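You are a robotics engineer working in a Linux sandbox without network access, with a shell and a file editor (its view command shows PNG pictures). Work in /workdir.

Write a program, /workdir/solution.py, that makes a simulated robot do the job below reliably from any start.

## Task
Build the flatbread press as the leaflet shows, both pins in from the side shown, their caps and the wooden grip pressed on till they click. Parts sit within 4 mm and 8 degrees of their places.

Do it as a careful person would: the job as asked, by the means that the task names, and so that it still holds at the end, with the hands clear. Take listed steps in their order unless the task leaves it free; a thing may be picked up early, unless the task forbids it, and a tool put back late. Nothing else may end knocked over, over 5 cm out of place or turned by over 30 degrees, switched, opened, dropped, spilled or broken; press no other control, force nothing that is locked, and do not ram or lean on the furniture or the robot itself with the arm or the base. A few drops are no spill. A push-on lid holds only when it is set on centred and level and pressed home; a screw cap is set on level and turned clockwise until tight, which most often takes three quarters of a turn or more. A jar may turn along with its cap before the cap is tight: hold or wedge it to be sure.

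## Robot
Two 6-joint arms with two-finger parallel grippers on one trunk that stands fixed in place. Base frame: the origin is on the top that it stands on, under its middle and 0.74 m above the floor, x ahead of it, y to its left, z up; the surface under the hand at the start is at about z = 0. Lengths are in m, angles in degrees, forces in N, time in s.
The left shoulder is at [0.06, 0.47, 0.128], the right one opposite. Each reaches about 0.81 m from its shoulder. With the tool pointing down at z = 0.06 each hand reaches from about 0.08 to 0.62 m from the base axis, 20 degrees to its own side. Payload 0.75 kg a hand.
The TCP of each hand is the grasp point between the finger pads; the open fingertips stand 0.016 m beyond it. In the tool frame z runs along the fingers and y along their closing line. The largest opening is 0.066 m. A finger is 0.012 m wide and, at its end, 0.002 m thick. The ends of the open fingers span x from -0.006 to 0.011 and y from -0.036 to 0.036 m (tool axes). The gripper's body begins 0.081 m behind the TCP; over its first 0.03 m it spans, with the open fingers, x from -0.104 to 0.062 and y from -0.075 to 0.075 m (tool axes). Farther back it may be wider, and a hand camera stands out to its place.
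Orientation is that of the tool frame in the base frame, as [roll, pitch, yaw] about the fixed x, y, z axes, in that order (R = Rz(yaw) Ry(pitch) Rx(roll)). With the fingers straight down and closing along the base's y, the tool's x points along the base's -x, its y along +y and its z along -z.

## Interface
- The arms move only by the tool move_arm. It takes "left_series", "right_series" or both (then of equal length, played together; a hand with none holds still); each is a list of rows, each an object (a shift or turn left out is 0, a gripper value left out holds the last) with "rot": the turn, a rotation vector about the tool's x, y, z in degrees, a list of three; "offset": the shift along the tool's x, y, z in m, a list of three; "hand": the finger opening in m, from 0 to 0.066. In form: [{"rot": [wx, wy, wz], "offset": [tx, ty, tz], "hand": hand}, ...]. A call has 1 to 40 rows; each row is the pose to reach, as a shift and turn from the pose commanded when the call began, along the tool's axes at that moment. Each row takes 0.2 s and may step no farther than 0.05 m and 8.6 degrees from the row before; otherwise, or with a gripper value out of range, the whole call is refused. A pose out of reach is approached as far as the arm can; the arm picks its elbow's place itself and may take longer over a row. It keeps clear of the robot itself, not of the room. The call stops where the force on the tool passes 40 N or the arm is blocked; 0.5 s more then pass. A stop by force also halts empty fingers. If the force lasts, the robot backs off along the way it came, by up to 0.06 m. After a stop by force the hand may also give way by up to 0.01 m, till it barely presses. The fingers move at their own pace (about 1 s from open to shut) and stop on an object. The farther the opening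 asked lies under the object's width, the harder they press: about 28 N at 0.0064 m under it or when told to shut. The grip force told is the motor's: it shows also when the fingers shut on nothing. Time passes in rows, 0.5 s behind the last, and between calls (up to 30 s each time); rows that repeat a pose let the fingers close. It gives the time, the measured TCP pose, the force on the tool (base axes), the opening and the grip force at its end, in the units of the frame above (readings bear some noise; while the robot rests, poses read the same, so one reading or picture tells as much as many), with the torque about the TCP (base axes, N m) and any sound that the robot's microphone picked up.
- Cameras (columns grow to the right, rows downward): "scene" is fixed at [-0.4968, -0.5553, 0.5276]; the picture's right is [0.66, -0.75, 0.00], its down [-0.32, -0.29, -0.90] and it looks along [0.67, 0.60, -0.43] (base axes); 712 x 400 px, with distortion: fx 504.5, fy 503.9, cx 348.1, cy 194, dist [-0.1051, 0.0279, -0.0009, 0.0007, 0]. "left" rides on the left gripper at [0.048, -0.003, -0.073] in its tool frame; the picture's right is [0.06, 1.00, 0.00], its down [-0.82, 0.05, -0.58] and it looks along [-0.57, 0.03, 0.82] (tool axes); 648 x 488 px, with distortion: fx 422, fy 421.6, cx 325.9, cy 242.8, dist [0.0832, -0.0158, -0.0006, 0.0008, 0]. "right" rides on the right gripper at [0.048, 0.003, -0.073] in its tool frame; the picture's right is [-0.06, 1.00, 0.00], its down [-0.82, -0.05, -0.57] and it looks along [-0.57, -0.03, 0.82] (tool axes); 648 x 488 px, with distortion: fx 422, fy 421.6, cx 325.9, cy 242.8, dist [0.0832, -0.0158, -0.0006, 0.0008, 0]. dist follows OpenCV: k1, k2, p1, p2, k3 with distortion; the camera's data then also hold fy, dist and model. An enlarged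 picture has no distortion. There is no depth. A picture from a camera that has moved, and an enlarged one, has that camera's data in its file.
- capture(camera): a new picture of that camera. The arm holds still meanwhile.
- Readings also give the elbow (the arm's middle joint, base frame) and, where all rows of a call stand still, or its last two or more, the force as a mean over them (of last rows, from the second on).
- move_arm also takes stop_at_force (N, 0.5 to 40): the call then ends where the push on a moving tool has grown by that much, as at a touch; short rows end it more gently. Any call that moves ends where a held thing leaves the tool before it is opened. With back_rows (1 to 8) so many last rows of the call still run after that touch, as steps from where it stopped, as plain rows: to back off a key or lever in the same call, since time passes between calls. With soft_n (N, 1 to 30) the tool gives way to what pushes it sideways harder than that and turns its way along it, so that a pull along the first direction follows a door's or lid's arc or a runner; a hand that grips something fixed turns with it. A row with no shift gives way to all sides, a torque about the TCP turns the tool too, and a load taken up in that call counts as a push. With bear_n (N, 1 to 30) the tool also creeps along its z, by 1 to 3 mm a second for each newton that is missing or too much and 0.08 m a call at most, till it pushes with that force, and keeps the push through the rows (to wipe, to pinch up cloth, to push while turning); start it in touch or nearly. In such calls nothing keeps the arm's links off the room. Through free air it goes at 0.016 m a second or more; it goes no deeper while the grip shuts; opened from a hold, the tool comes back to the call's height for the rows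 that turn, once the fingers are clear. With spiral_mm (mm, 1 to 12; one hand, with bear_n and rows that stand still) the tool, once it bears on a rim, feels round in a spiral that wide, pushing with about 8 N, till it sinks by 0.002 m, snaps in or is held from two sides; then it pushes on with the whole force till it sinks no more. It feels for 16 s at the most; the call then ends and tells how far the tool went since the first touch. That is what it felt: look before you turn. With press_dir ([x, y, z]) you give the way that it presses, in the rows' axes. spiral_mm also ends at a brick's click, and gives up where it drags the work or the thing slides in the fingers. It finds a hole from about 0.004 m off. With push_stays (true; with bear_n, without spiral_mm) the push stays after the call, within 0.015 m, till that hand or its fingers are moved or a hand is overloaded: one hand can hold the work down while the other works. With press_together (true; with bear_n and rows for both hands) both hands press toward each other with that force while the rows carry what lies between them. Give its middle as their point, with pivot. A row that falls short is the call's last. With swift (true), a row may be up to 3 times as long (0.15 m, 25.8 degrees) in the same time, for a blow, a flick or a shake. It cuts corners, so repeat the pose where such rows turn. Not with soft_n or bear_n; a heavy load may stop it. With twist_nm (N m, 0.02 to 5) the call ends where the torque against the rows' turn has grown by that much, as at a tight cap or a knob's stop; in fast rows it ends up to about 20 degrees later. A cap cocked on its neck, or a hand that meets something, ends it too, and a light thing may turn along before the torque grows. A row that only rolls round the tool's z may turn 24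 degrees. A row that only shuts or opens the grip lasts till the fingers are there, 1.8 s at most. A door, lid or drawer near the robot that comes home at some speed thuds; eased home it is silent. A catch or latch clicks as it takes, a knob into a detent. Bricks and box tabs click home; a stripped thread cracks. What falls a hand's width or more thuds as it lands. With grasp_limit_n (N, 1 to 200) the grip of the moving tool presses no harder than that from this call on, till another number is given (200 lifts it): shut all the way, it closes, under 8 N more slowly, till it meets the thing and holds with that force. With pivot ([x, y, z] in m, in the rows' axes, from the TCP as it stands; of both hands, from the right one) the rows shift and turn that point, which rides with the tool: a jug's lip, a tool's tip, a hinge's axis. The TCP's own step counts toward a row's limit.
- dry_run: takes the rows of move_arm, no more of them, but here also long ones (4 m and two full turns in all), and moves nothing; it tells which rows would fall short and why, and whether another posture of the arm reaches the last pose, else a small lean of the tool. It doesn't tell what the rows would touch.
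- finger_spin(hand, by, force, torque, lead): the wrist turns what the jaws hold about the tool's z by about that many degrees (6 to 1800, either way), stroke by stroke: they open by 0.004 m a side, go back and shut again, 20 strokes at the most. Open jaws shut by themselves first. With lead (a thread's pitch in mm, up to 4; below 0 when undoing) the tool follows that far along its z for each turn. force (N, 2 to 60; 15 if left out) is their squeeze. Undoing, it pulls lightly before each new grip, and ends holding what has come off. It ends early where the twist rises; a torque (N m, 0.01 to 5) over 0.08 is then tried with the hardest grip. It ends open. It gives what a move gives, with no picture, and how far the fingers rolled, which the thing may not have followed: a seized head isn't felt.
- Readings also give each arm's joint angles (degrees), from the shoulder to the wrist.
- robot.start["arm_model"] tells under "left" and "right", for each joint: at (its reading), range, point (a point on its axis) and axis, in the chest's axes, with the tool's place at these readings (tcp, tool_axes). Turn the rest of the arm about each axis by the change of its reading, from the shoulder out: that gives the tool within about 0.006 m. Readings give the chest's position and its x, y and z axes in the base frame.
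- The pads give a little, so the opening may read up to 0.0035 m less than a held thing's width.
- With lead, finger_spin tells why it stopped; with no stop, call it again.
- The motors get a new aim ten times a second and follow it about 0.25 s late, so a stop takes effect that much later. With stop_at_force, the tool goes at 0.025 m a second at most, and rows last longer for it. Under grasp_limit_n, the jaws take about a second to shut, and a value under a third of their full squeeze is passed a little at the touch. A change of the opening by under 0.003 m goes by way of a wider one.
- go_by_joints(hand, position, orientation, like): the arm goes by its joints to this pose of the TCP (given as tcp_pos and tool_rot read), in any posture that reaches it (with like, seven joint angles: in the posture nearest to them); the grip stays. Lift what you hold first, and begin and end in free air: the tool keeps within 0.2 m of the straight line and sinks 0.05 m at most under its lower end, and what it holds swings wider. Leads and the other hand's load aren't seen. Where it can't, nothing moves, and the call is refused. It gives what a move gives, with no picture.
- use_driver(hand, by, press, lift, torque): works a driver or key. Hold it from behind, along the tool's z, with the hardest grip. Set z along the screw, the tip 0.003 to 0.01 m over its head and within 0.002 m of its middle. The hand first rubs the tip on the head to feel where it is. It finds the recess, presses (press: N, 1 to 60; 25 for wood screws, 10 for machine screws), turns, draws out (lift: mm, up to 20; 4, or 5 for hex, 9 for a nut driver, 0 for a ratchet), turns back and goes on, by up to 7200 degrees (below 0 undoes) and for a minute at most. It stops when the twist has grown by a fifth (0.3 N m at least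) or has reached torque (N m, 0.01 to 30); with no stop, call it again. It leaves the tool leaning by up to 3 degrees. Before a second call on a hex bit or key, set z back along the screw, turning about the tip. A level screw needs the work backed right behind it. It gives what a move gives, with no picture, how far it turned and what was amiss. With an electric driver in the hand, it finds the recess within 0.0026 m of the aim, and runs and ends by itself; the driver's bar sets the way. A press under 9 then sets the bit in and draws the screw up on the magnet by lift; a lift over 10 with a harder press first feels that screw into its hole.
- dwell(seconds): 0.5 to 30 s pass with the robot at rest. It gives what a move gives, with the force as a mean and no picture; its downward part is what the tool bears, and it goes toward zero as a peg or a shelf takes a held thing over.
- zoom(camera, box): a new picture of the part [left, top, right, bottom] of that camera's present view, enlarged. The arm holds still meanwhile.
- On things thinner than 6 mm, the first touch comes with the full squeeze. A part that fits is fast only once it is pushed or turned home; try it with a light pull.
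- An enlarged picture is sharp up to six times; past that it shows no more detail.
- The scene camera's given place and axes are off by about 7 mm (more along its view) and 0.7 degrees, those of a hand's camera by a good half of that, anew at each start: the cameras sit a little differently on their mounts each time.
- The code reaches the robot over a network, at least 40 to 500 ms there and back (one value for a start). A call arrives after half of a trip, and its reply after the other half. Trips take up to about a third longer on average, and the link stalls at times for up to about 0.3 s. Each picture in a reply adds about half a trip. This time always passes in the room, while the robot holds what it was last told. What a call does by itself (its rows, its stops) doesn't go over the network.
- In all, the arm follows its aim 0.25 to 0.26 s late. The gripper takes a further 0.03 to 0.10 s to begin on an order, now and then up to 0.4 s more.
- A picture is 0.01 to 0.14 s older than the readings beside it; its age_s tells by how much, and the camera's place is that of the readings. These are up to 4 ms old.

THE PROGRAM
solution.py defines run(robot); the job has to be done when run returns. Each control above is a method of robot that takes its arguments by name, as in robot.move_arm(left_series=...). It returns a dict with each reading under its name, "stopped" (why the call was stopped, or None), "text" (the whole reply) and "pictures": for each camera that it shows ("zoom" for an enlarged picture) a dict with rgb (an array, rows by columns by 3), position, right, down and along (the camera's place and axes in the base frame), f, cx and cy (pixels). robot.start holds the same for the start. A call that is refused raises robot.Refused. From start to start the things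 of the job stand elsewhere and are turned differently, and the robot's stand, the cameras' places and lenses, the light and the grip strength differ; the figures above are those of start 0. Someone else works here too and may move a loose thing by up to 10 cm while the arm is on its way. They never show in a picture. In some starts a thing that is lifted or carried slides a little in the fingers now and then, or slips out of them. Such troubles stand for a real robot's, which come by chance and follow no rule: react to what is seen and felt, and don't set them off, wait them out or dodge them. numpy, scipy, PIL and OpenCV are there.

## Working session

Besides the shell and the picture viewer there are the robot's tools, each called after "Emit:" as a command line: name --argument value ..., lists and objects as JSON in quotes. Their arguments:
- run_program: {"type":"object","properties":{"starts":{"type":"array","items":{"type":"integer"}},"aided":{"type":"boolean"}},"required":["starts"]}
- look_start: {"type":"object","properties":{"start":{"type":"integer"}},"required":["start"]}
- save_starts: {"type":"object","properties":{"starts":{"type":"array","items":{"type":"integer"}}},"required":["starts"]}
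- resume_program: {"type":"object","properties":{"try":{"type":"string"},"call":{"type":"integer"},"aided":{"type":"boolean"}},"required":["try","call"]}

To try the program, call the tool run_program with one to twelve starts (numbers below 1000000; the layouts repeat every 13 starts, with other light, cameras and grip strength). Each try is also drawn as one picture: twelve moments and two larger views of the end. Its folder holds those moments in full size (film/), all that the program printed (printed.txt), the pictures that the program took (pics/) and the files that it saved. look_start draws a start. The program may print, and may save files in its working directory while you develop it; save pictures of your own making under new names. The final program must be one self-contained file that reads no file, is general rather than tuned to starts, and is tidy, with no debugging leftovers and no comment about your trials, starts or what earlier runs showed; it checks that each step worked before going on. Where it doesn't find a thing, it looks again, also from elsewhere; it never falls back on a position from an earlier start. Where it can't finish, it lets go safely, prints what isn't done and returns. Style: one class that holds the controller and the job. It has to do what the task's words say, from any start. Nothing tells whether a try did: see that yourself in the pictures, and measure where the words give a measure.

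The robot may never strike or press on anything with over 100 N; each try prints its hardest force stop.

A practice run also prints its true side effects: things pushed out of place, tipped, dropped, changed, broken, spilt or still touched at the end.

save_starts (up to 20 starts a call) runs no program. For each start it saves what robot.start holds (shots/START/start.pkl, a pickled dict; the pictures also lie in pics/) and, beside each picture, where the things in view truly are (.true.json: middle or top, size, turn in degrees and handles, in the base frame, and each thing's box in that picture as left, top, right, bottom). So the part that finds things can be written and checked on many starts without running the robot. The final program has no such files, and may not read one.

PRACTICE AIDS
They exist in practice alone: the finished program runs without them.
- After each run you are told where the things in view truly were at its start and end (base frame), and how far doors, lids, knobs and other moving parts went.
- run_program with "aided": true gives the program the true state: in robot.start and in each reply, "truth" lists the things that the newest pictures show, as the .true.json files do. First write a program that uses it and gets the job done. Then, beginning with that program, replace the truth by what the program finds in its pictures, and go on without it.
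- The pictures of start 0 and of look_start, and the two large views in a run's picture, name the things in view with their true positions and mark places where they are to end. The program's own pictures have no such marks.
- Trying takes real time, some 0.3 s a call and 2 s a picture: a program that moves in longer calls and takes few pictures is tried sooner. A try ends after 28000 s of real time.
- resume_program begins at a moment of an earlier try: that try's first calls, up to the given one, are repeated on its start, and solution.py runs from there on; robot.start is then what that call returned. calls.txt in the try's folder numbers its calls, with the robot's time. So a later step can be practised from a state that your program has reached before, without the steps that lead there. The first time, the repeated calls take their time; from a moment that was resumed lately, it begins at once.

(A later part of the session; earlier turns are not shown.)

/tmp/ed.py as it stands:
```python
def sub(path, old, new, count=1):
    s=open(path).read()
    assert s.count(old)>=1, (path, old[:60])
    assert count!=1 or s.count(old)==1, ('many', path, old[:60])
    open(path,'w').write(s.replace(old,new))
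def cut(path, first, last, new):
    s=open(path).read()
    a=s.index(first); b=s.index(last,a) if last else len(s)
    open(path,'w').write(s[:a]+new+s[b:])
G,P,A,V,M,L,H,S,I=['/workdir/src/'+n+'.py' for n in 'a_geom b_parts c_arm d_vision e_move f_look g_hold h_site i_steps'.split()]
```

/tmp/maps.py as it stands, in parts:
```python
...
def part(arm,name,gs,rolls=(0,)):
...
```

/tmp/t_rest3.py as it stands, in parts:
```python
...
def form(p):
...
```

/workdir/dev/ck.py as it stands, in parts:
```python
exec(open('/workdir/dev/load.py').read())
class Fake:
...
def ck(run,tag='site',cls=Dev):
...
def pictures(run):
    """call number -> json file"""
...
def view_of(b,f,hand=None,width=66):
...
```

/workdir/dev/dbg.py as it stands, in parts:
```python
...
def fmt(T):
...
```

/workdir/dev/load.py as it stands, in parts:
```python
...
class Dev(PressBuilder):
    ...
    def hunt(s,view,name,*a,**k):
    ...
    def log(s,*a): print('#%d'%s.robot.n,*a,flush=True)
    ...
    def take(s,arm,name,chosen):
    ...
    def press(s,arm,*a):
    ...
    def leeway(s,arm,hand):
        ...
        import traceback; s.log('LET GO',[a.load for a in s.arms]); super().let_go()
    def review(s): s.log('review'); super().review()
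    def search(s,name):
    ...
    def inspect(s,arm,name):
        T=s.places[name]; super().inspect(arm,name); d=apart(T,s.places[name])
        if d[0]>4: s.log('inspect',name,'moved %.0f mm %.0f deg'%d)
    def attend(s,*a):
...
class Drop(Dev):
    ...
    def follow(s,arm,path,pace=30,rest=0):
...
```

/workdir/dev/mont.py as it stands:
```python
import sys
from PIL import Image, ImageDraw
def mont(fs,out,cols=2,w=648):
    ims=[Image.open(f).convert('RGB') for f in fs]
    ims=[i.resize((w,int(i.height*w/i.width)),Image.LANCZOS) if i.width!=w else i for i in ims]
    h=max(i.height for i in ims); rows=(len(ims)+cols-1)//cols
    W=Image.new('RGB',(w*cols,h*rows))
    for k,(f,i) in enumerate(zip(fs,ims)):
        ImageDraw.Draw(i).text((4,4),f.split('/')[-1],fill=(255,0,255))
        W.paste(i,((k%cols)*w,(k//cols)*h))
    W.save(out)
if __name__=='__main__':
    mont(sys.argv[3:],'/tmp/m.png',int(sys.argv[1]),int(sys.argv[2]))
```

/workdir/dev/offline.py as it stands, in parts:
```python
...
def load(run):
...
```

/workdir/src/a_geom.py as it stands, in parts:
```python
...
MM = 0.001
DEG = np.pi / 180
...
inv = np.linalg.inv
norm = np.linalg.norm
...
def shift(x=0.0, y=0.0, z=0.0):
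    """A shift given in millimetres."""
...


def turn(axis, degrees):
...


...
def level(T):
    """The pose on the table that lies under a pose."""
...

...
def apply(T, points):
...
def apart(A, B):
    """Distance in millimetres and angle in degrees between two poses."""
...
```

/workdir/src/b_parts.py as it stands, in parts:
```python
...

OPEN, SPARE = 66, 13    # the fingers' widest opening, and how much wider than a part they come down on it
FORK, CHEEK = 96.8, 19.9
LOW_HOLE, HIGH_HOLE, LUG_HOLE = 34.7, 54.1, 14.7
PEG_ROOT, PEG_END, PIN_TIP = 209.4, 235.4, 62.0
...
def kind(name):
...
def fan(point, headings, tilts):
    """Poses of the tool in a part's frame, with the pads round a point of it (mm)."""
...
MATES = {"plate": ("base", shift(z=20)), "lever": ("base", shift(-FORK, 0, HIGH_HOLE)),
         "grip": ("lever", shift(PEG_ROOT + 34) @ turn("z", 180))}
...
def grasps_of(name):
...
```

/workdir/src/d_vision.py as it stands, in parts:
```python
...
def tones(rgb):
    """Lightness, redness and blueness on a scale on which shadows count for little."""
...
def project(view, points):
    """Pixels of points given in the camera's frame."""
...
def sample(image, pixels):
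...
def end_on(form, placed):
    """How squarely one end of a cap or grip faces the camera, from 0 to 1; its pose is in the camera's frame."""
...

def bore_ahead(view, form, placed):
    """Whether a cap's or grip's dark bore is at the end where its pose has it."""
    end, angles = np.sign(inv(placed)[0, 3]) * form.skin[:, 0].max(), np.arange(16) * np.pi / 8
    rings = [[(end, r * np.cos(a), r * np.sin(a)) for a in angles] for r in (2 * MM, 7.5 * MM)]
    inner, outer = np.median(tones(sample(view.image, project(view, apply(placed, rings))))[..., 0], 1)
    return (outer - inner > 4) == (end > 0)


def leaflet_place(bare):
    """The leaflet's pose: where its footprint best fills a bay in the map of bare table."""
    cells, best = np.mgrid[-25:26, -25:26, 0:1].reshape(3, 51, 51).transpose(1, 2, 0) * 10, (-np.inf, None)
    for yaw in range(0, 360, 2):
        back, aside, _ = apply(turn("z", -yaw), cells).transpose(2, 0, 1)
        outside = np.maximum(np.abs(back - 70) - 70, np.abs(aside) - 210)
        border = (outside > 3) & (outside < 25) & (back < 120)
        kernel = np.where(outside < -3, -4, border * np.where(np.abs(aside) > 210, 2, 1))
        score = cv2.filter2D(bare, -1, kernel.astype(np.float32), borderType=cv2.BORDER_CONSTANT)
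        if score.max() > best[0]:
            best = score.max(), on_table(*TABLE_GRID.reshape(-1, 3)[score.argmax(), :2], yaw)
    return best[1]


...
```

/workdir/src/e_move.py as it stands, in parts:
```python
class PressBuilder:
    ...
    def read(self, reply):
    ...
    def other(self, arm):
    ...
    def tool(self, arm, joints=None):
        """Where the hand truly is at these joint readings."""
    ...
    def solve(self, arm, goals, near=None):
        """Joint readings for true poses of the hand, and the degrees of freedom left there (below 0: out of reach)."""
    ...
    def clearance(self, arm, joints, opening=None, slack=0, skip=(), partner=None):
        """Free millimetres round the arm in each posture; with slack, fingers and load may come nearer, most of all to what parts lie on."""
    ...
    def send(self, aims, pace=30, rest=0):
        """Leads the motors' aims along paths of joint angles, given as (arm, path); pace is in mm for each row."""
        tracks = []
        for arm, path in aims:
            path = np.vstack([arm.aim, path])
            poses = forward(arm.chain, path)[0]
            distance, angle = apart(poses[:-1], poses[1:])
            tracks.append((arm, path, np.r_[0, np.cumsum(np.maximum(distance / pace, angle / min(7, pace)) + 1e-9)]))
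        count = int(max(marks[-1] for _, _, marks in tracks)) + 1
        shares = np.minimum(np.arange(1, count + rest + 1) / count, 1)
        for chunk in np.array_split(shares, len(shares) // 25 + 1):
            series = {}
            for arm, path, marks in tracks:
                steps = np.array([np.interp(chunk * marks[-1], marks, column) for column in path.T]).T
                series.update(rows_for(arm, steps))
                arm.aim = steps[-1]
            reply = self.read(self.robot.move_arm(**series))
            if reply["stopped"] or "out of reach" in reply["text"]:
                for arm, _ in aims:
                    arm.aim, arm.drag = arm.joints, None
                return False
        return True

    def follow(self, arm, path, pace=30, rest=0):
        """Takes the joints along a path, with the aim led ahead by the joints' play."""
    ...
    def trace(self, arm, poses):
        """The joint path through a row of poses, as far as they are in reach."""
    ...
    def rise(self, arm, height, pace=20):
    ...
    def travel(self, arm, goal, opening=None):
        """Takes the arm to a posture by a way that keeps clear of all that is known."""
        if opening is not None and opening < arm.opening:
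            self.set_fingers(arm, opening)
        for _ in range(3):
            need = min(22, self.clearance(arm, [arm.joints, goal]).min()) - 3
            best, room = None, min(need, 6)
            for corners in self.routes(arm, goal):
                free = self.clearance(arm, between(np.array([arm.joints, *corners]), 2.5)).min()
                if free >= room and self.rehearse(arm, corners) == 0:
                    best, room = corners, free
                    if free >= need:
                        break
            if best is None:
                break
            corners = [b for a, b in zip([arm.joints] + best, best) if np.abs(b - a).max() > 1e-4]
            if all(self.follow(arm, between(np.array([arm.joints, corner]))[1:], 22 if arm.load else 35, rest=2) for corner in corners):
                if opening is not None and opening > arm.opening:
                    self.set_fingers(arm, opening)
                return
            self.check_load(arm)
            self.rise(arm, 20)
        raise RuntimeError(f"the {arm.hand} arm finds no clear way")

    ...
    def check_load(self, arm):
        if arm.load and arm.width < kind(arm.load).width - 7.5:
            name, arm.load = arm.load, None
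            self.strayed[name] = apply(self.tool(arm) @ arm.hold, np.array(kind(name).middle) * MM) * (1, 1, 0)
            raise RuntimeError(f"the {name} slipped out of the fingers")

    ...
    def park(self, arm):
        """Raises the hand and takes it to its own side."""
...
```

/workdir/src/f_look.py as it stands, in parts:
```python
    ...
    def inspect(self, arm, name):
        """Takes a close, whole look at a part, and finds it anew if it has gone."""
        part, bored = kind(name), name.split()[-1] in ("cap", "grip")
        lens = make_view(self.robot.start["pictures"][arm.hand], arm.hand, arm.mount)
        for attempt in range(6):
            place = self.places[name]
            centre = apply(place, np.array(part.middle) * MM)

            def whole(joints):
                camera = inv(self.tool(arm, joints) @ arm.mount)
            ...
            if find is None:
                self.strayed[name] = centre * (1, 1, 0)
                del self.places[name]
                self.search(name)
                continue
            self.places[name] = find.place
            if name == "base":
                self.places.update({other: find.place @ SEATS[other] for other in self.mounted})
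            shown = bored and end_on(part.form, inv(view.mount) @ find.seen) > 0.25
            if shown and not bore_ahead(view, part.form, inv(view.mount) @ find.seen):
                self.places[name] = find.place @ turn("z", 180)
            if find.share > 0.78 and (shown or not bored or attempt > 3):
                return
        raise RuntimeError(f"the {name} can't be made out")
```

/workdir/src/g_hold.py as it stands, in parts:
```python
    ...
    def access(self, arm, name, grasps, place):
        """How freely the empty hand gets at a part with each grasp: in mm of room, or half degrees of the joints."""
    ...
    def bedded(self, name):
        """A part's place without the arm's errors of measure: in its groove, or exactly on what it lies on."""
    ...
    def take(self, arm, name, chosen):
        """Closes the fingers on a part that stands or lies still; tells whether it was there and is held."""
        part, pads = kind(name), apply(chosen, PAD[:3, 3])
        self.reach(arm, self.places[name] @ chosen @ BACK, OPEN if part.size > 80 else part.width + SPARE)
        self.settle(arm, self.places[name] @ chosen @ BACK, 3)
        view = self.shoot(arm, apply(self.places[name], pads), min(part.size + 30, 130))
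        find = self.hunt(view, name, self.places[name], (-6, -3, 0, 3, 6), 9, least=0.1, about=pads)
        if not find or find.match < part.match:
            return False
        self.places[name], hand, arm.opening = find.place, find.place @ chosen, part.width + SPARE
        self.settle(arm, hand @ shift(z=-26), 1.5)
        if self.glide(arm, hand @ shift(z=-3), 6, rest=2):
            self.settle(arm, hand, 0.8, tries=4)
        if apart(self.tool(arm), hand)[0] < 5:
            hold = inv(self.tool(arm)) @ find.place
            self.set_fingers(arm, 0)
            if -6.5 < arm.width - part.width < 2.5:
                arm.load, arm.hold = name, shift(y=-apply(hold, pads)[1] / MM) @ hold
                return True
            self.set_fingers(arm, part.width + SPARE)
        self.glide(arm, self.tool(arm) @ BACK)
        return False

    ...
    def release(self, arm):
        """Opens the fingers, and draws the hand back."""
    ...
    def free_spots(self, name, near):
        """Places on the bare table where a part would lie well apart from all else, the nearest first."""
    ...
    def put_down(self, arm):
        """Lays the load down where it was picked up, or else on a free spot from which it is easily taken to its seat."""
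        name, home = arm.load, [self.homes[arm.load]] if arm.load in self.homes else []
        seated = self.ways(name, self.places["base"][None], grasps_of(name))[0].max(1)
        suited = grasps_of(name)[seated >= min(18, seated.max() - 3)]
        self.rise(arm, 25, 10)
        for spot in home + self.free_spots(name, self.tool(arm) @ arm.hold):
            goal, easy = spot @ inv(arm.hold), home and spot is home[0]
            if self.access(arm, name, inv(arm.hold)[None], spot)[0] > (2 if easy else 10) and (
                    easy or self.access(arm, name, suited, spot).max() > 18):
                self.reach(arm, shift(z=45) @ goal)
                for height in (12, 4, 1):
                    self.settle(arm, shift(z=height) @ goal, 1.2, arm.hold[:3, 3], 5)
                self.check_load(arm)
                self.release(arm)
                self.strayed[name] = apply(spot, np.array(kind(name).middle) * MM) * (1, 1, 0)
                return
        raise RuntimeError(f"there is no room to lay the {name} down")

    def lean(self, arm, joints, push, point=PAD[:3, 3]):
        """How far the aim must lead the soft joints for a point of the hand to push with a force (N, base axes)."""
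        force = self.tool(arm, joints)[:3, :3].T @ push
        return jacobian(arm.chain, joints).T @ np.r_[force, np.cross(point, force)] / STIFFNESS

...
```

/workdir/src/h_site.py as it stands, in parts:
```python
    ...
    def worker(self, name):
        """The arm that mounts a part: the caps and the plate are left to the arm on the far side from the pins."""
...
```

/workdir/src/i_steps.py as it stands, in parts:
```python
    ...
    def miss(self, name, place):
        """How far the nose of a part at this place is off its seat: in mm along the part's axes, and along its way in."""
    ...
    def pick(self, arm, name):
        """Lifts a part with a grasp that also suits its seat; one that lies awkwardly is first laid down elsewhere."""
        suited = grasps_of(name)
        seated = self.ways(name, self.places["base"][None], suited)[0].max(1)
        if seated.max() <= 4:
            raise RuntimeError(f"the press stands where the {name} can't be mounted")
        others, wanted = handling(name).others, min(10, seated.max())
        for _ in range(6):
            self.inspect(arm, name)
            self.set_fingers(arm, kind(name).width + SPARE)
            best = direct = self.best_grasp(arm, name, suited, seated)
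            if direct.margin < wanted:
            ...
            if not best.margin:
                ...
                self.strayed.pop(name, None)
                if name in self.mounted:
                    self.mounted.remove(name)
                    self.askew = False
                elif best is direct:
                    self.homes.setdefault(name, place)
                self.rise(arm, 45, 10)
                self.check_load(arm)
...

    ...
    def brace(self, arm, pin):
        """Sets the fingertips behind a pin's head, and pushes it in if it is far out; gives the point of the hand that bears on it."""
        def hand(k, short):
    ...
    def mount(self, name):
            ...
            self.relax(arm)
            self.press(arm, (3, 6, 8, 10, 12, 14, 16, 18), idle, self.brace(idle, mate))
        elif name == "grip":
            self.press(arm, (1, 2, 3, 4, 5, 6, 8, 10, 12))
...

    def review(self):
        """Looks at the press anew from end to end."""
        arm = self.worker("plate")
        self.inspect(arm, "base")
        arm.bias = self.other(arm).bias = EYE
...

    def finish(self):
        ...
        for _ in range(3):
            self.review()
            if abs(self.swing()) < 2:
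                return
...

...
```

```bash
cd /workdir && ls runs/045_start67/ov | grep -E "^0(35|36|38|39|40|61)" | head -30; python3 - <<'E'
exec(open('/workdir/dev/ck.py').read())
p=pictures('045_start67')
print({k:os.path.basename(v) for k,v in p.items() if 345<k<410 or 610<k<621})
E
```

```text
0351_lever.jpg
0355_lever.jpg
0368_watch.jpg
0383_lever.jpg
0385_lever.jpg
0387_lever.jpg
0389_base.jpg
0391_watch.jpg
0394_lever.jpg
0398_lever.jpg
0408_watch.jpg
0610_watch.jpg
0614_lever.jpg
0616_lever.jpg
0618_lever.jpg
{346: '388_zoom.json', 351: '394_left.json', 355: '398_left.json', 368: '412_zoom.json', 377: '421_left.json', 379: '423_left.json', 381: '425_left.json', 383: '428_left.json', 385: '430_left.json', 387: '432_left.json', 389: '434_zoom.json', 391: '436_zoom.json', 394: '439_left.json', 398: '444_left.json', 408: '454_zoom.json', 614: '666_left.json', 616: '668_left.json', 618: '671_left.json', 620: '673_left.json'}
```

```bash
cd /workdir && R=runs/045_start67; python3 dev/mont.py 2 648 $R/ov/0351_lever.jpg $R/ov/0394_lever.jpg $R/ov/0614_lever.jpg $R/ov/0618_lever.jpg
```

```text
(no output)
```

View /tmp/m.png

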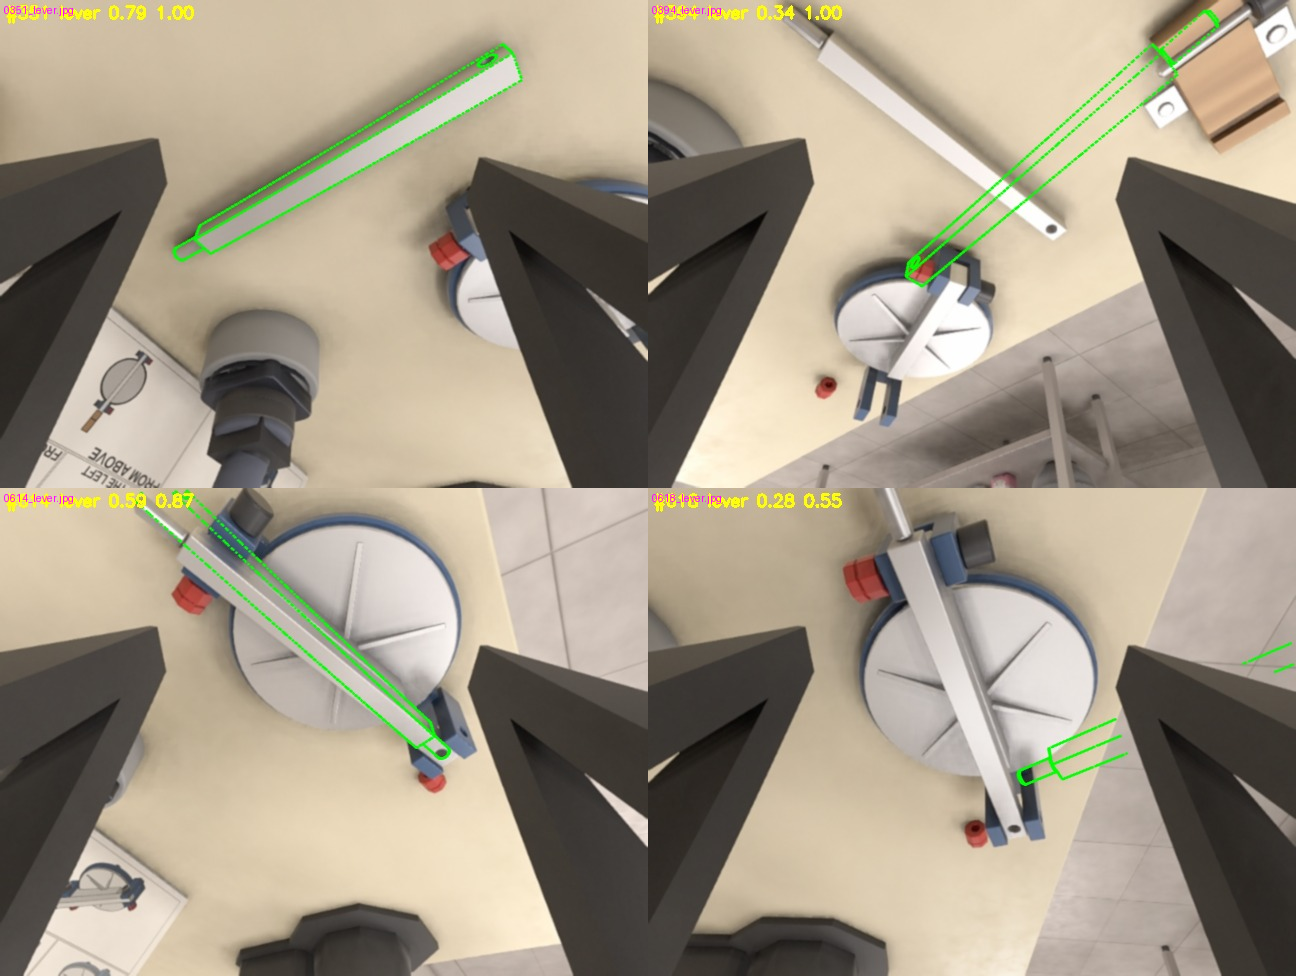

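```bash
cd /workdir && cat > /tmp/t1.py <<'E'
exec(open('/workdir/dev/ck.py').read())
import re as _re
def hollow(view, placed, radius):
    angles = np.arange(16) * np.pi / 8
    rings = [[(0, r * np.cos(a), r * np.sin(a)) for a in angles] for r in (2 * MM, radius * MM)]
    inner, outer = np.median(tones(sample(view.image, project(view, apply(placed, rings))))[..., 0], 1)
    return outer-inner
def test(run,tag,n):
    b=ck(run,tag,PressBuilder); p=pictures(run); f=p[n]; hand='left' if 'left' in f else 'right' if 'right' in f else b.worker('lever').hand
    v=view_of(b,f,hand); P=b.places['lever']; out=[]
    for rest in (shift(z=8),shift(z=8)@turn('x',90)):
        fd=b.hunt(v,'lever',level(P)@rest,range(0,360,4),45)
        up=fd.seen@inv(rest)@shift(z=8)
        out.append('%.2f/%.2f %.1f'%(fd.match,fd.share,hollow(v,inv(v.mount)@up@shift(z=8)@turn('y',-90),6.4)))
    print(run,n,out,flush=True)
for n in (385,387,394): test('045_start67','lever_392',n)
for run in sorted(glob.glob('/workdir/runs/04[1235]_start*')):
    run=os.path.basename(run)
    cks=sorted(glob.glob('/workdir/runs/%s/ck_lever_*.pkl'%run))
    if not cks: continue
    n0=int(_re.findall(r'(\d+)\.pkl',cks[0])[0]); n=min(k for k in pictures(run) if k>n0)
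    try: test(run,'lever_%d'%n0,n)
    except Exception as e: print(run,'ERR',e)
E
time python3 /tmp/t1.py
```

```text
045_start67 385 ['0.51/0.63 0.1', '0.77/0.31 130.8']
045_start67 387 ['0.72/0.85 78.4', '0.73/0.88 78.1']
045_start67 394 ['0.69/1.00 84.0', '0.73/1.00 83.8']
041_start40 279 ['0.81/0.99 0.1', '0.78/0.99 0.0']
041_start41 502 ['0.76/1.00 -0.2', '0.72/1.00 -0.2']
041_start42 281 ['0.72/1.00 -0.4', '0.69/1.00 -0.5']
041_start43 391 ['0.74/1.00 -0.4', '0.71/1.00 -0.4']
041_start44 385 ['0.84/1.00 -0.3', '0.84/1.00 -0.3']
041_start45 298 ['0.86/1.00 -0.0', '0.84/1.00 -0.0']
041_start46 426 ['0.72/1.00 1.3', '0.69/1.00 1.3']
041_start47 307 ['0.82/1.00 -0.2', '0.80/1.00 -0.1']
041_start48 299 ['0.73/1.00 -0.1', '0.70/1.00 -0.1']
041_start49 292 ['0.71/0.99 0.0', '0.71/0.99 0.0']
041_start50 367 ['0.80/1.00 -0.3', '0.77/1.00 -0.2']
041_start51 296 ['0.89/1.00 -0.0', '0.85/1.00 -0.0']
045_start64 561 ['0.72/1.00 0.1', '0.70/1.00 0.2']
045_start66 331 ['0.80/1.00 0.2', '0.78/1.00 0.2']
045_start67 351 ['0.79/1.00 0.0', '0.76/1.00 0.0']
045_start68 299 ['0.71/1.00 0.0', '0.67/1.00 0.0']
045_start71 330 ['0.87/1.00 -0.1', '0.84/1.00 -0.1']
real	0m38.190s
user	0m37.689s
sys	0m0.278s
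```

```bash
cd /workdir && grep -v '^\.$' runs/045_start64/printed.txt | cut -c1-170 | awk '/== mount low cap/{c++} c>=1{print} /== mount lever/{exit}' | head -90; grep -l "snap on" runs/0[34]*/printed.txt
```

```text
#387 == mount low cap t=666 cpu=148
 lw 24#391 grasp low cap [248.5 -184.3 9.8 | -0.1 -0.1 61.8] [-1.1 0.0 11.6 | 180.0 20.0 180.0] margin 22
#406 take right low cap True 18.5 m=0.99 [2.5 0.0 10.6 | -179.7 -20.4 179.9]
#420    look [-24.8   1.    2.8] [28.8 -2.  -0.9] 0.96(152) 0.94(43) 0.98(119) | 0.90(405) 0.90(156) 0.80(109)
#423    look [-21.4  -0.9   0.6] [30.6  1.1  0.7] 0.95(151) 0.91(39) 0.99(120) | 0.90(398) 0.91(156) 0.82(93)
#429    look [-12.3  -1.   -0.2] [32.   0.3  2. ] 0.99(133) 1.00(22) 1.00(119) | 0.93(363) 0.88(98) 0.94(77)
#434    look [-13.    0.4   0.4] [31.5  0.5  1.6] 1.00(134) 1.00(22) 0.99(119) | 0.90(361) 0.88(95) 0.92(80)
#437    look [-7.3 -0.1 -1.5] [31.6  0.6  1.4] 0.98(131) 1.00(23) 0.99(119) | 0.89(330) 0.88(95) 0.93(53)
#440    look [-7.9  1.8  1. ] [31.6  0.2  2.1] 0.99(150) 1.00(31) 0.99(119) | 0.89(352) 0.87(93) 0.95(68)
#447    look [-8.   4.2  0.7] [32.3  0.1  2.1] 0.99(147) 1.00(35) 0.99(119) | 0.96(69) 0.95(29) 0.82(44)
#453 press [-11.5   4.4   0.3]
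   #458 stopped: stopped in row 7 (right hand): the arm was blocked; the commanded pose is now the measured one
#460 Trouble: the low cap doesn't snap on
#460 LET GO [None, 'low cap']
#462 BACK OUT low cap
#463 PUT DOWN low cap
#474  at [249.7 -184.5 11.8 | 0.5 0.9 61.6]
#477 review
#482 judge plate 0.99(214) [0.3 0.5 0.2] low pin 0.81(135) [-0.5 -0.6 -0.6] 
#483 == mount low cap t=803 cpu=158
 lw 24#487 grasp low cap [250.5 -183.2 9.9 | 0.0 0.1 62.6] [-1.1 0.0 11.6 | 180.0 20.0 180.0] margin 22
#497 take right low cap True 18.8 m=0.99 [3.4 -0.0 10.9 | 179.6 -19.6 -179.6]
#510    look [-24.3  -0.3   1. ] [30.6 -2.5 -0.7] 0.94(160) 0.87(49) 0.98(130) | 0.87(412) 0.84(156) 0.82(106)
#515    look [-23.5   1.4   0.3] [29.9  0.4 -0.2] 0.95(170) 0.91(56) 0.98(130) | 0.87(410) 0.85(156) 0.84(109)
#521    look [-12.5  -0.9   0.7] [30.5  1.2  0.9] 0.99(140) 1.00(22) 0.98(130) | 0.90(367) 0.84(98) 0.93(81)
#527    look [-11.6  -0.4   0.2] [30.   1.3  0.8] 0.99(141) 0.95(22) 0.98(130) | 0.92(359) 0.88(98) 0.95(84)
#530    look [-7.4  0.3 -0.9] [30.3  0.9  0.9] 0.99(142) 1.00(20) 0.99(130) | 0.91(358) 0.87(98) 0.93(74)
#533    look [-8.6  2.1  1.7] [30.6  0.2  1.7] 0.98(136) 1.00(25) 0.99(130) | 0.89(360) 0.86(95) 0.94(80)
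#536    look [-6.9  0.2 -0.2] [30.5  1.   1.7] 0.98(131) 1.00(28) 0.99(130) | 0.88(354) 0.86(95) 0.91(65)
#542    look [-5.7  1.2 -0.8] [30.9  1.1  1.7] 0.93(103) 0.96(25) 0.99(129) | 0.81(77) 0.98(22) 0.00(0)
#546 press [-5.4  1.1 -1.2]
   #548 move_arm heard: snap
#554 judge low pin 0.99(71) [-0.6  0.4 -0.6] low cap 1.00(181) [ 0.9 -0.3 -0.4] 
#556 state base [212.4 92.5 -3.4 | 0.4 -0.4 100.1] low pin [-0.6 0.4 -0.6 | -0.0 0.1 0.7] low cap [1.5 -0.5 -0.9 | 29.1 0.2 1.3]
#556 == mount lever t=900 cpu=166
runs/041_start42/printed.txt
runs/044_start57/printed.txt
runs/045_start64/printed.txt
```

```bash
cd /workdir && for f in runs/0[34]*/printed.txt; do awk -v f=$f '/== mount/{m=$4" "$5} / press \[/{ if(p!="") print p,"NO"; p=f" "m" "$0} /heard: snap/{if(p!="")print p,"ok"; p=""} END{if(p!="")print p,"NO"}' $f; done | grep cap | python3 -c "
import sys,re,numpy as np
r=[]
for l in sys.stdin:
    v=np.array(re.search(r'\[(.*)\]',l)[1].split(),float); r.append((np.hypot(*v[1:]),v[0],l.split()[-1],l.split()[0]))
r.sort()
print(len(r)); print(*['%.1f %.1f %s %s'%x for x in r[-14:]],sep='\n'); print('fails',[x for x in r if x[2]=='NO']); print('axial',np.percentile([x[1] for x in r],[0,5,50,95,100]))
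"
```

```text
51
1.8 -8.4 ok runs/041_start48/printed.txt
1.8 -5.2 ok runs/041_start42/printed.txt
1.9 -6.2 ok runs/036_start39/printed.txt
2.0 -7.2 ok runs/041_start50/printed.txt
2.2 -6.5 ok runs/041_start45/printed.txt
2.2 -7.3 ok runs/036_start38/printed.txt
2.3 -8.2 ok runs/041_start46/printed.txt
2.4 -7.1 ok runs/041_start44/printed.txt
2.4 -6.9 ok runs/041_start51/printed.txt
2.7 -4.8 ok runs/041_start41/printed.txt
2.9 -7.2 ok runs/041_start47/printed.txt
3.1 -10.5 ok runs/041_start41/printed.txt
3.5 -4.7 ok runs/041_start49/printed.txt
4.4 -11.5 NO runs/045_start64/printed.txt
fails [(np.float64(4.41021541423999), np.float64(-11.5), 'NO', 'runs/045_start64/printed.txt')]
axial [-11.5   -9.85  -6.5   -4.75  -3.9 ]
```

```bash
cd /workdir && python3 - <<'E'
import glob,re,numpy as np
r=[]
for f in sorted(glob.glob('runs/0[34]*/printed.txt')):
    L=[l for l in open(f) if l.strip()!='.']; m=''; looks=[]
    for i,l in enumerate(L):
        if '== mount' in l: m=l
        if '   look [' in l: looks.append(np.array(re.search(r'\[(.*?)\]',l)[1].split(),float))
        if ' press [' in l and 'cap' in m and len(looks)>1:
            ok=any('snap' in x and 'heard' in x for x in L[i:i+3])
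            r.append((round(float(np.hypot(*looks[-1][1:])),1),looks[-1],looks[-2],ok,f))
r.sort(key=lambda x:x[0])
for x in r[-12:]: print(*x)
print([x for x in r if not x[3]])
E
grep -v '^\.$' runs/041_start42/printed.txt | grep -B12 -A2 "snap on" | cut -c1-160
```

```text
1.7 [-7.6 -0.3  1.7] [-6.6 -0.6  0.4] True runs/041_start46/printed.txt
1.7 [-7.   0.3  1.7] [-6.8 -1.2 -0.2] True runs/041_start50/printed.txt
1.9 [-5.5  1.2  1.5] [-6.   0.7 -0.1] True runs/041_start42/printed.txt
2.1 [-7.4 -0.6 -2. ] [-7.2  0.  -0.2] True runs/036_start38/printed.txt
2.1 [-6.7 -2.1 -0.1] [-6.7 -2.1 -1.2] True runs/041_start51/printed.txt
2.3 [-6.9  1.2  2. ] [-6.2  0.   0.1] True runs/041_start44/printed.txt
2.3 [-6.3 -1.8  1.5] [-6.8 -0.4  0.5] True runs/041_start47/printed.txt
2.5 [-9.2  2.4 -0.5] [-6.5  1.5  0.2] True runs/032_start32/printed.txt
2.7 [-10.5  -0.8  -2.6] [-7.3 -1.3 -2.3] True runs/041_start41/printed.txt
2.7 [-4.9  1.5  2.3] [-5.6  1.   1.4] True runs/041_start41/printed.txt
2.8 [-4.8  0.9  2.6] [-6.7 -1.  -0.8] True runs/041_start49/printed.txt
4.3 [-8.   4.2  0.7] [-7.9  1.8  1. ] False runs/045_start64/printed.txt
[(4.3, array([-8. ,  4.2,  0.7]), array([-7.9,  1.8,  1. ]), False, 'runs/045_start64/printed.txt')]
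#423 judge lever 0.94(106) [-0.4  0.7 -0.3] high pin 0.92(282) [-2.6 -0.4 -0. ] swing -0.1
#427 state base [191.6 -25.1 -0.4 | -0.1 -0.0 -6.2] lever [-0.4 0.7 -0.3 | -0.0 0.1 -0.2] high pin [-2.6 -0.4 -0.0 | -0.0 -0.6 -0.1]
#427 == mount high cap t=610 cpu=94
 lw 24#431 grasp high cap [30.4 126.3 8.4 | 0.1 0.2 -132.7] [-2.1 0.0 11.5 | 180.0 25.0 180.0] margin 22
#443 take left high cap True 18.8 m=0.97 [2.0 0.0 11.3 | -179.9 -25.1 179.5]
#452    look [-23.6   0.7   1.9] [0.5 0.1 0.5] 0.94(159) 0.89(40) 0.95(120) | 0.91(380) 0.86(148) 0.88(125)
#458    look [-13.5   0.4  -0.3] [ 1.1 -0.5 -0.4] 1.00(150) 1.00(24) 0.98(120) | 0.98(266) 0.93(67) 0.96(104)
#461    look [-6.9 -1.1 -0.8] [ 0.9 -1.3  0.4] 1.00(152) 1.00(24) 0.99(120) | 0.97(241) 0.90(46) 0.94(82)
#471    look [-5.9 -1.2 -0.5] [ 0.1 -1.   1.1] 0.98(146) 0.92(24) 0.96(120) | 0.98(67) 0.98(23) 0.00(0)
#476 press [-5.9 -1.1 -0.4]
   #478 move_arm heard: snap
   #479 move_arm heard: pop
Trouble: the high cap doesn't snap on.
#480 LET GO ['high cap', None]
#483 BACK OUT high cap
```

```bash
cd /workdir && cat > /tmp/e1.py <<'E'
exec(open('/tmp/ed.py').read())
sub(P,'''OPEN, SPARE = 66, 13    # the fingers' widest opening, and how much wider than a part they come down on it
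''','''OPEN, SPARE = 66, 13    # the fingers' widest opening, and how much wider than a part they come down on it
SQUEEZE = 8.5           # how much narrower than a part's width they may read and still hold it
''')
sub(M,'''                    arm.aim, arm.drag = arm.joints, None
                return False
''','''                    arm.aim, arm.drag = arm.joints, None
                for arm in self.arms:
                    self.check_load(arm)
                return False
''')
sub(M,'''            self.check_load(arm)
            self.rise(arm, 20)
''','''            self.rise(arm, 20)
''')
sub(M,'''if arm.load and arm.width < kind(arm.load).width - 7.5:''','''if arm.load in MATES and arm.width < kind(arm.load).width - SQUEEZE:''')
sub(H,'''if -6.5 < arm.width - part.width < 2.5:''','''if -SQUEEZE < arm.width - part.width < 2.5:''')
cut(V,'def bore_ahead','def leaflet_place','''def hollow(view, face, radius):
    """How much darker the middle of a face is than a ring of a radius in mm round it; the face's pose, x outward, is in the camera's frame."""
    angles = np.arange(16) * np.pi / 8
    rings = [[(0, r * np.cos(a), r * np.sin(a)) for a in angles] for r in (2 * MM, radius * MM)]
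    inner, outer = np.median(tones(sample(view.image, project(view, apply(face, rings))))[..., 0], 1)
    return outer - inner


def bore_ahead(view, form, placed):
    """Whether a cap's or grip's dark bore is at the end where its pose has it."""
    end = np.sign(inv(placed)[0, 3]) * form.skin[:, 0].max()
    return (hollow(view, placed @ shift(end / MM), 7.5) > 4) == (end > 0)


''')
sub(L,'''        """Takes a close, whole look at a part, and finds it anew if it has gone."""''','''        """Takes a close, whole look at a part, and finds it anew if it has gone; tells whether it is a lever with its hole up."""''')
sub(L,'''            shown = bored and end_on(part.form, inv(view.mount) @ find.seen) > 0.25
            if shown and not bore_ahead(view, part.form, inv(view.mount) @ find.seen):
                self.places[name] = find.place @ turn("z", 180)
            if find.share > 0.78 and (shown or not bored or attempt > 3):
                return
''','''            placed = inv(view.mount) @ find.seen
            shown = bored and end_on(part.form, placed) > 0.25
            if shown and not bore_ahead(view, part.form, placed):
                self.places[name] = find.place @ turn("z", 180)
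            if find.share > 0.78 and (shown or not bored or attempt > 3):
                return name == "lever" and hollow(view, placed @ shift(z=8) @ turn("y", -90), 6.4) > 20
''')
sub(H,'''            if self.access(arm, name, inv(arm.hold)[None], spot)[0] > (2 if easy else 10) and (
                    easy or self.access(arm, name, suited, spot).max() > 18):
''','''            if (self.access(arm, name, inv(arm.hold)[None], spot)[0] > (2 if easy else 10)
                    and (easy or self.access(arm, name, suited, spot).max() > 18) and self.leeway(arm, goal) > 3):
''')
sub(H,'''    def lean(self''','''    def roll_over(self):
        """Rolls a lever that lies on its side back by its round peg, while its other end stays on the table."""
        options = []
        for arm, sense, grasp in product(self.arms, (1, -1), fan((0, 0, 3), (0, 180), (0, 20, -20))):
            chosen = shift((PEG_ROOT + PEG_END) / 2) @ turn("x", -20 * sense) @ grasp
            course = np.array([turn("y", -4 * s) @ turn("x", 72 * sense * s) for s in np.linspace(0, 1, 13)])
            margins = np.minimum(self.access(arm, "lever", course @ chosen, self.bedded("lever")), 22)
            if margins.min() > 4:
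                options.append((margins.mean() - 3 * abs(grasp[0, 2]) + self.random.uniform(), arm, chosen, course))
        for _, arm, chosen, course in sorted(options, key=lambda option: -option[0]):
            if self.leeway(arm, self.places["lever"] @ chosen) > 3:
                self.park(self.other(arm))
                if self.take(arm, "lever", chosen):
                    self.follow(arm, self.trace(arm, self.places["lever"] @ course[1:] @ inv(arm.hold)), 5, rest=2)
                    self.release(arm)
                    self.places["lever"] = level(self.places["lever"]) @ kind("lever").rests[0]
                return self.park(arm)
        raise RuntimeError("the lever lies on its side where it can't be rolled back")

    def lean(self''')
sub(I,'''            self.inspect(arm, name)
            self.set_fingers''','''            if name in self.mounted:
                self.review(arm)
            elif self.inspect(arm, name):
                self.roll_over()
                continue
            self.set_fingers''')
sub(I,'''            self.press(arm, (3, 6, 8, 10, 12, 14, 16, 18), idle, self.brace(idle, mate))
''','''            tip = self.brace(idle, mate)
            if norm(self.miss(name, self.tool(arm) @ arm.hold)[0][1:]) > 3.6:
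                raise RuntimeError(f"the {name} has slid off its pin")
            self.press(arm, (3, 6, 8, 10, 12, 14, 16, 18), idle, tip)
''')
sub(I,'''    def review(self):
        """Looks at the press anew from end to end."""
        arm = self.worker("plate")
''','''    def review(self, arm):
        """Looks at the press anew from end to end."""
''')
sub(I,'''            self.review()
            if abs''','''            self.review(self.other(arm))
            if abs''')
sub(I,'''            self.review()
        self.set_base''','''            self.review(self.worker("plate"))
        self.set_base''')
D='/workdir/dev/load.py'
sub(D,'''def review(s): s.log('review'); super().review()''','''def review(s,arm): s.log('review',arm.hand); super().review(arm)
    def roll_over(s): s.log('ROLL OVER',fmt(s.places['lever'])); super().roll_over()''')
sub(D,'''T=s.places[name]; super().inspect(arm,name); d=apart(T,s.places[name])
        if d[0]>4: s.log('inspect',name,'moved %.0f mm %.0f deg'%d)''','''T=s.places[name]; r=super().inspect(arm,name); d=apart(T,s.places[name])
        if d[0]>4 or r: s.log('inspect',name,'moved %.0f mm %.0f deg'%d,r)
        return r''')
E
python3 /tmp/e1.py && python3 dev/make.py /tmp/sol.py && cat > /tmp/t2.py <<'E'
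exec(open('/workdir/dev/ck.py').read())
for run in sorted(glob.glob('/workdir/runs/04[15]_start*')):
    run=os.path.basename(run); cks=sorted(glob.glob('/workdir/runs/%s/ck_lever_*.pkl'%run))
    if not cks: continue
    b=ck(run,os.path.basename(cks[0])[3:-4],PressBuilder); out=[]
    t=time.time()
    for arm, sense, grasp in product(b.arms, (1, -1), fan((0, 0, 3), (0, 180), (0, 20, -20))):
        chosen = shift((PEG_ROOT + PEG_END) / 2) @ turn("x", -20 * sense) @ grasp
        course = np.array([turn("y", -4 * s) @ turn("x", 72 * sense * s) for s in np.linspace(0, 1, 13)])
        m = np.minimum(b.access(arm, "lever", course @ chosen, b.bedded("lever")), 22)
        if m.min()>4: out.append((round(float(m.mean()),1),round(float(m.min())),arm.hand[0]))
    print(run,fmt(b.places['lever']@shift(222)),len(out),sorted(out)[::-1][:4],'%.1fs'%(time.time()-t))
E
python3 /tmp/t2.py
```

```text
unused: ['_', '__init__', 'run']
undefined: ['trouble']
1954 lines; longest 143
041_start40 [19.9 208.7 7.9 | 0.2 0.1 -177.8] 1 [(18.8, 6, 'l')] 1.1s
041_start41 [26.7 127.0 8.4 | -0.1 -0.1 -173.1] 0 [] 0.8s
041_start42 [227.7 -186.4 8.1 | -0.0 -0.0 -10.4] 1 [(19.6, 5, 'r')] 0.8s
041_start43 [208.0 -133.8 7.9 | 0.0 0.0 -8.1] 0 [] 0.9s
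041_start44 [215.9 -202.4 7.5 | -0.0 0.1 -9.0] 1 [(18.2, 5, 'r')] 0.9s
041_start45 [38.4 250.8 6.7 | 0.0 0.1 -178.3] 2 [(20.8, 14, 'l'), (20.7, 13, 'l')] 1.0s
041_start46 [320.4 -83.4 7.3 | -0.0 0.1 -1.0] 0 [] 0.7s
041_start47 [16.1 242.2 8.6 | -0.1 -0.0 175.6] 0 [] 0.9s
041_start48 [297.1 -176.9 7.9 | 0.0 0.0 -19.5] 2 [(19.5, 4, 'r'), (18.9, 6, 'r')] 0.6s
041_start49 [51.2 119.4 7.4 | 0.1 -0.1 -167.1] 0 [] 0.8s
041_start50 [-56.9 195.0 6.3 | 0.5 0.3 -172.4] 0 [] 0.9s
041_start51 [-60.5 233.2 5.6 | 0.0 0.3 -178.7] 0 [] 0.9s
045_start64 [-58.9 233.7 5.3 | 0.3 0.3 -178.6] 0 [] 0.9s
045_start66 [20.4 208.3 7.5 | 0.2 0.1 -177.6] 2 [(18.9, 6, 'l'), (13.3, 5, 'l')] 0.9s
045_start67 [24.5 127.9 7.9 | 0.0 -0.0 -173.4] 0 [] 1.0s
045_start68 [229.0 -182.8 6.3 | 0.1 0.1 -8.8] 1 [(19.6, 5, 'r')] 0.7s
045_start71 [38.0 250.9 6.6 | -0.0 0.2 -178.3] 2 [(20.8, 14, 'l'), (20.7, 13, 'l')] 0.7s
```

```bash
cd /workdir && cat > /tmp/t3.py <<'E'
exec(open('/workdir/dev/ck.py').read())
for run in ('045_start67','041_start46','041_start50'):
    cks=sorted(glob.glob('/workdir/runs/%s/ck_lever_*.pkl'%run))
    b=ck(run,os.path.basename(cks[0])[3:-4],PressBuilder); print(run,fmt(b.places['lever']))
    for arm, sense, (h,t) in product([b.worker('lever')], (1, -1), product((0,180),(0,20,-20))):
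        chosen = shift((PEG_ROOT + PEG_END) / 2) @ turn("x", -20 * sense) @ fan((0,0,3),[h],[t])[0]
        course = np.array([turn("y", -4 * s) @ turn("x", 72 * sense * s) for s in np.linspace(0, 1, 5)])
        j,free=b.solve(arm,b.bedded('lever')@course@chosen)
        room=b.clearance(Bag(**{**vars(arm), "load": None}), j, 29, 6, ('lever',), [])
        print(' ',arm.hand,sense,h,t,free.round(),room.round(),(j[-1]/DEG).round())
E
python3 /tmp/t3.py; python3 - <<'E'
exec(open('/workdir/dev/ck.py').read())
b=ck('045_start67','lever_392',PressBuilder); print(b.arms[0].chain.limits/DEG, b.arms[0].chain.points)
E
```

```text
045_start67 [245.1 153.2 7.7 | 0.0 -0.0 -173.4]
  left 1 0 0 [ 27.  31.  20.  -2. -53.] [-18.  11.  39.  33.   8.] [ 106.   -0.  156. -153.   31.   81.]
  left 1 0 20 [ 28.  32.  24.  -2. -60.] [ 3. 23. 40. 34. -3.] [  83.    3.  157.  138.   41. -235.]
  left 1 0 -20 [26. 30. 34. 26. -1.] [-18.   9.  17.  22.   1.] [ 122.    6.  147. -101.   45.   47.]
  left 1 180 0 [ 27.  31.  19.  -3. -88.] [-14.  14.  40.  35.  10.] [ 105.   -0.  157. -156.   31.  263.]
  left 1 180 20 [ 26.  30.  31.  -7. -53.] [-17.  10.  34.  24.   2.] [ 122.    6.  148. -102.   45.  228.]
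  left 1 180 -20 [ 28.  32.  24.  13. -37.] [ 5. 28. 40. 31.  3.] [ 82.   4. 157. 137.  42. -55.]
  left -1 0 0 [14. 32. 28. 23. 14.] [ 14.  17. -10. -24. -26.] [ 92.  43.  78.   6. 112. -84.]
  left -1 0 20 [17. 33. 29. 24. 17.] [  3.  29.  14. -12. -21.] [ 84.  42.  82.  20. 109. -85.]
  left -1 0 -20 [32. 31. 27. 23. 12.] [  5.  12. -11. -28. -27.] [100.  44.  76.  -9. 114. -84.]
  left -1 180 0 [13. 32. 28. 23. 14.] [ 14.  20.  -7. -17. -20.] [ 92.  43.  78.   5. 112.  96.]
  left -1 180 20 [21. 31. 27. 23. 12.] [  3.  16. -12. -32. -30.] [100.  44.  76.  -9. 114.  95.]
  left -1 180 -20 [17. 33. 29. 25. 17.] [ 5. 32. 20.  7. -5.] [ 83.  42.  83.  19. 109.  94.]
041_start46 [98.4 -79.7 7.6 | -0.0 0.1 -1.0]
  right 1 0 0 [16. 21. 26. 15. -2.] [14. 30. 36. 31. 14.] [ 40.  19. 124. 102.  33. -43.]
  right 1 0 20 [ 20.  25.  16. -10. -99.] [ 3. 19. 30. 12. -9.] [ 50.  16. 133. 166.  25. -95.]
  right 1 0 -20 [11. 17. 22. 26. 25.] [-30. -18. -13. -16. -23.] [ 34.  27. 109.  75.  55. -22.]
  right 1 180 0 [ 16.  22.  27.   5. -49.] [14. 32. 40. 26. 13.] [  40.   18.  125.  104.   33. -224.]
  right 1 180 20 [ 12.  18.  23.   3. -28.] [ 3. 25. 29. 28. 11.] [  34.   26.  110.   76.   54. -203.]
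  right 1 180 -20 [ 20.  25.  16. -10. -99.] [ 5. 26. 38. 12. -8.] [  51.   16.  134.  170.   26. -278.]
  right -1 0 0 [ 27.  22.  17.  11. -99.] [14. 32. 26. 19.  9.] [ 64.  82.  -1. -29. 141.  53.]
  right -1 0 20 [10. 26. 21. 16. 10.] [ 3. 20. 10.  3. -5.] [ 70.  60.  46. -36. 114.  64.]
  right -1 0 -20 [ 23.  19.  13.   2. -99.] [-23. -17. -20. -25. -16.] [ 57.  84.  -5.  -6. 151.  68.]
  right -1 180 0 [ 27.  23.  18.  11. -99.] [14. 36. 30. 18.  9.] [  64.   75.   13.  -25.  135. -121.]
  right -1 180 20 [ 23.  19.  13.   4. -99.] [ 3. 25. 25. 22. 11.] [  58.   84.   -5.   -5.  151. -111.]
  right -1 180 -20 [10. 26. 21. 16. 10.] [ 5. 29. 13.  3. -5.] [  70.   59.   48.  -35.  113. -115.]
041_start50 [163.2 224.4 7.5 | 0.5 0.3 -172.4]
  left 1 0 0 [30. 34. 20. 12. -8.] [14. 29. 24. 15. -4.] [ 143.   -1.  158. -108.   42.   67.]
  left 1 0 20 [ 32.  32.  11. -99. -99.] [ 3. 40. 36. 10. -7.] [ 121.   -4.  168. -175.   40.  110.]
  left 1 0 -20 [28. 31. 35. 34. 23.] [-25. -20. -23. -29. -38.] [150.   9. 144. -77.  57.  47.]
  left 1 180 0 [ 30.  34.  20. -20. -72.] [14. 40. 40. 21. -6.] [ 142.   -2.  159. -110.   42.  247.]
  left 1 180 20 [ 28.  32.  14. -18. -52.] [ 3. 22. 21. 18.  5.] [150.   8. 145. -77.  56. 227.]
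  left 1 180 -20 [ 32.  32.  11. -33. -54.] [ 5. 40. 36. 10. -8.] [119.  -2. 168.   5. -42. 107.]
  left -1 0 0 [17. 33. 31. 28. 24.] [ 13.  27.  33.  13. -17.] [103.  35.  95.  13. 100. -77.]
  left -1 0 20 [ 4. 27. 33. 30. 26.] [ 3. 40. 40. 26. -3.] [ 94.  32. 102.  26.  95. -83.]
  left -1 0 -20 [35. 32. 29. 26. 20.] [-33. -22. -16. -19. -25.] [112.  38.  89.   1. 106. -74.]
  left -1 180 0 [17. 33. 31. 28. 24.] [ 14.  40.  40.  12. -14.] [103.  34.  95.  13. 100. 103.]
  left -1 180 20 [ 5. 32. 29. 26. 20.] [ 3. 21. 26. 25. 11.] [111.  37.  90.   0. 106. 105.]
  left -1 180 -20 [ 4. 27. 33. 30. 27.] [ 5. 40. 40. 27.  2.] [ 94.  32. 103.  26.  95.  97.]
[[-175. -104.    2. -175. -105. -175.]
 [ 175.   70.  178.  175.  126.  175.]] [[0.06  0.47  0.08 ]
 [0.06  0.47  0.128]
 [0.117 0.446 0.428]
 [0.3   0.371 0.454]
 [0.392 0.333 0.468]
 [0.39  0.334 0.363]]
```

```bash
cd /workdir && cat > /tmp/t2.py <<'E'
exec(open('/workdir/dev/ck.py').read())
def opts(b,place,tilts,total=62):
    out=[]
    for arm, sense, grasp in product(b.arms, (1, -1), fan((0, 0, 3), (0, 180), tilts)):
        chosen = shift((PEG_ROOT + PEG_END) / 2) @ turn("x", -20 * sense) @ grasp
        course = np.array([turn("y", -2 * s) @ turn("x", total * sense * s) for s in np.linspace(0, 1, 4)])
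        m = np.minimum(b.access(arm, "lever", course @ chosen, place), 22)
        if m.min()>4: out.append((round(float(m.mean()),1),round(float(m.min())),arm.hand[0]))
    return out
def one(run):
    cks=sorted(glob.glob('/workdir/runs/%s/ck_lever_*.pkl'%run))
    if not cks: return
    b=ck(run,os.path.basename(cks[0])[3:-4],PressBuilder); P=b.bedded('lever'); a=b.worker('lever')
    r=[len(opts(b,P,t)) for t in ((0,),(0,15,-15))]
    del b.places['lever']; spots=b.free_spots('lever',P); t=time.time(); good=[]
    for k,s in enumerate(spots):
        if b.access(a,'lever',grasps_of('lever')[:1],s)[0]>10 and opts(b,s,(0,)): good.append(k)
        if len(good)>3: break
    return run,r,len(spots),good,'%.1fs'%(time.time()-t)
from multiprocessing import Pool
for r in Pool(4).map(one,[os.path.basename(r) for r in sorted(glob.glob('/workdir/runs/04[15]_start*'))]): print(r)
E
python3 /tmp/t2.py; nproc
```

```text
('041_start40', [2, 5], 364, [0, 2, 3, 4], '1.3s')
('041_start41', [0, 0], 288, [1, 4, 6, 8], '2.3s')
('041_start42', [0, 2], 432, [0, 1, 2, 3], '1.1s')
('041_start43', [0, 0], 201, [3, 4, 10, 11], '2.8s')
('041_start44', [0, 2], 198, [0, 1, 2, 3], '1.1s')
('041_start45', [2, 6], 349, [0, 1, 2, 3], '1.2s')
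('041_start46', [1, 1], 266, [0, 3, 5, 8], '1.8s')
('041_start47', [2, 6], 312, [0, 1, 2, 4], '1.6s')
('041_start48', [2, 6], 372, [0, 2, 3, 4], '1.3s')
('041_start49', [0, 1], 286, [1, 4, 5, 6], '2.3s')
('041_start50', [0, 3], 177, [1, 3, 8, 12], '4.0s')
('041_start51', [1, 4], 97, [2, 6, 7, 8], '2.0s')
('045_start64', [1, 4], 216, [6, 8, 13], '7.1s')
None
('045_start66', [2, 5], 379, [0, 2, 3, 4], '1.4s')
('045_start67', [0, 0], 290, [1, 4, 7, 8], '2.6s')
('045_start68', [0, 1], 323, [0, 1, 2, 3], '1.1s')
None
None
('045_start71', [2, 6], 340, [0, 1, 2, 3], '0.4s')
2
```

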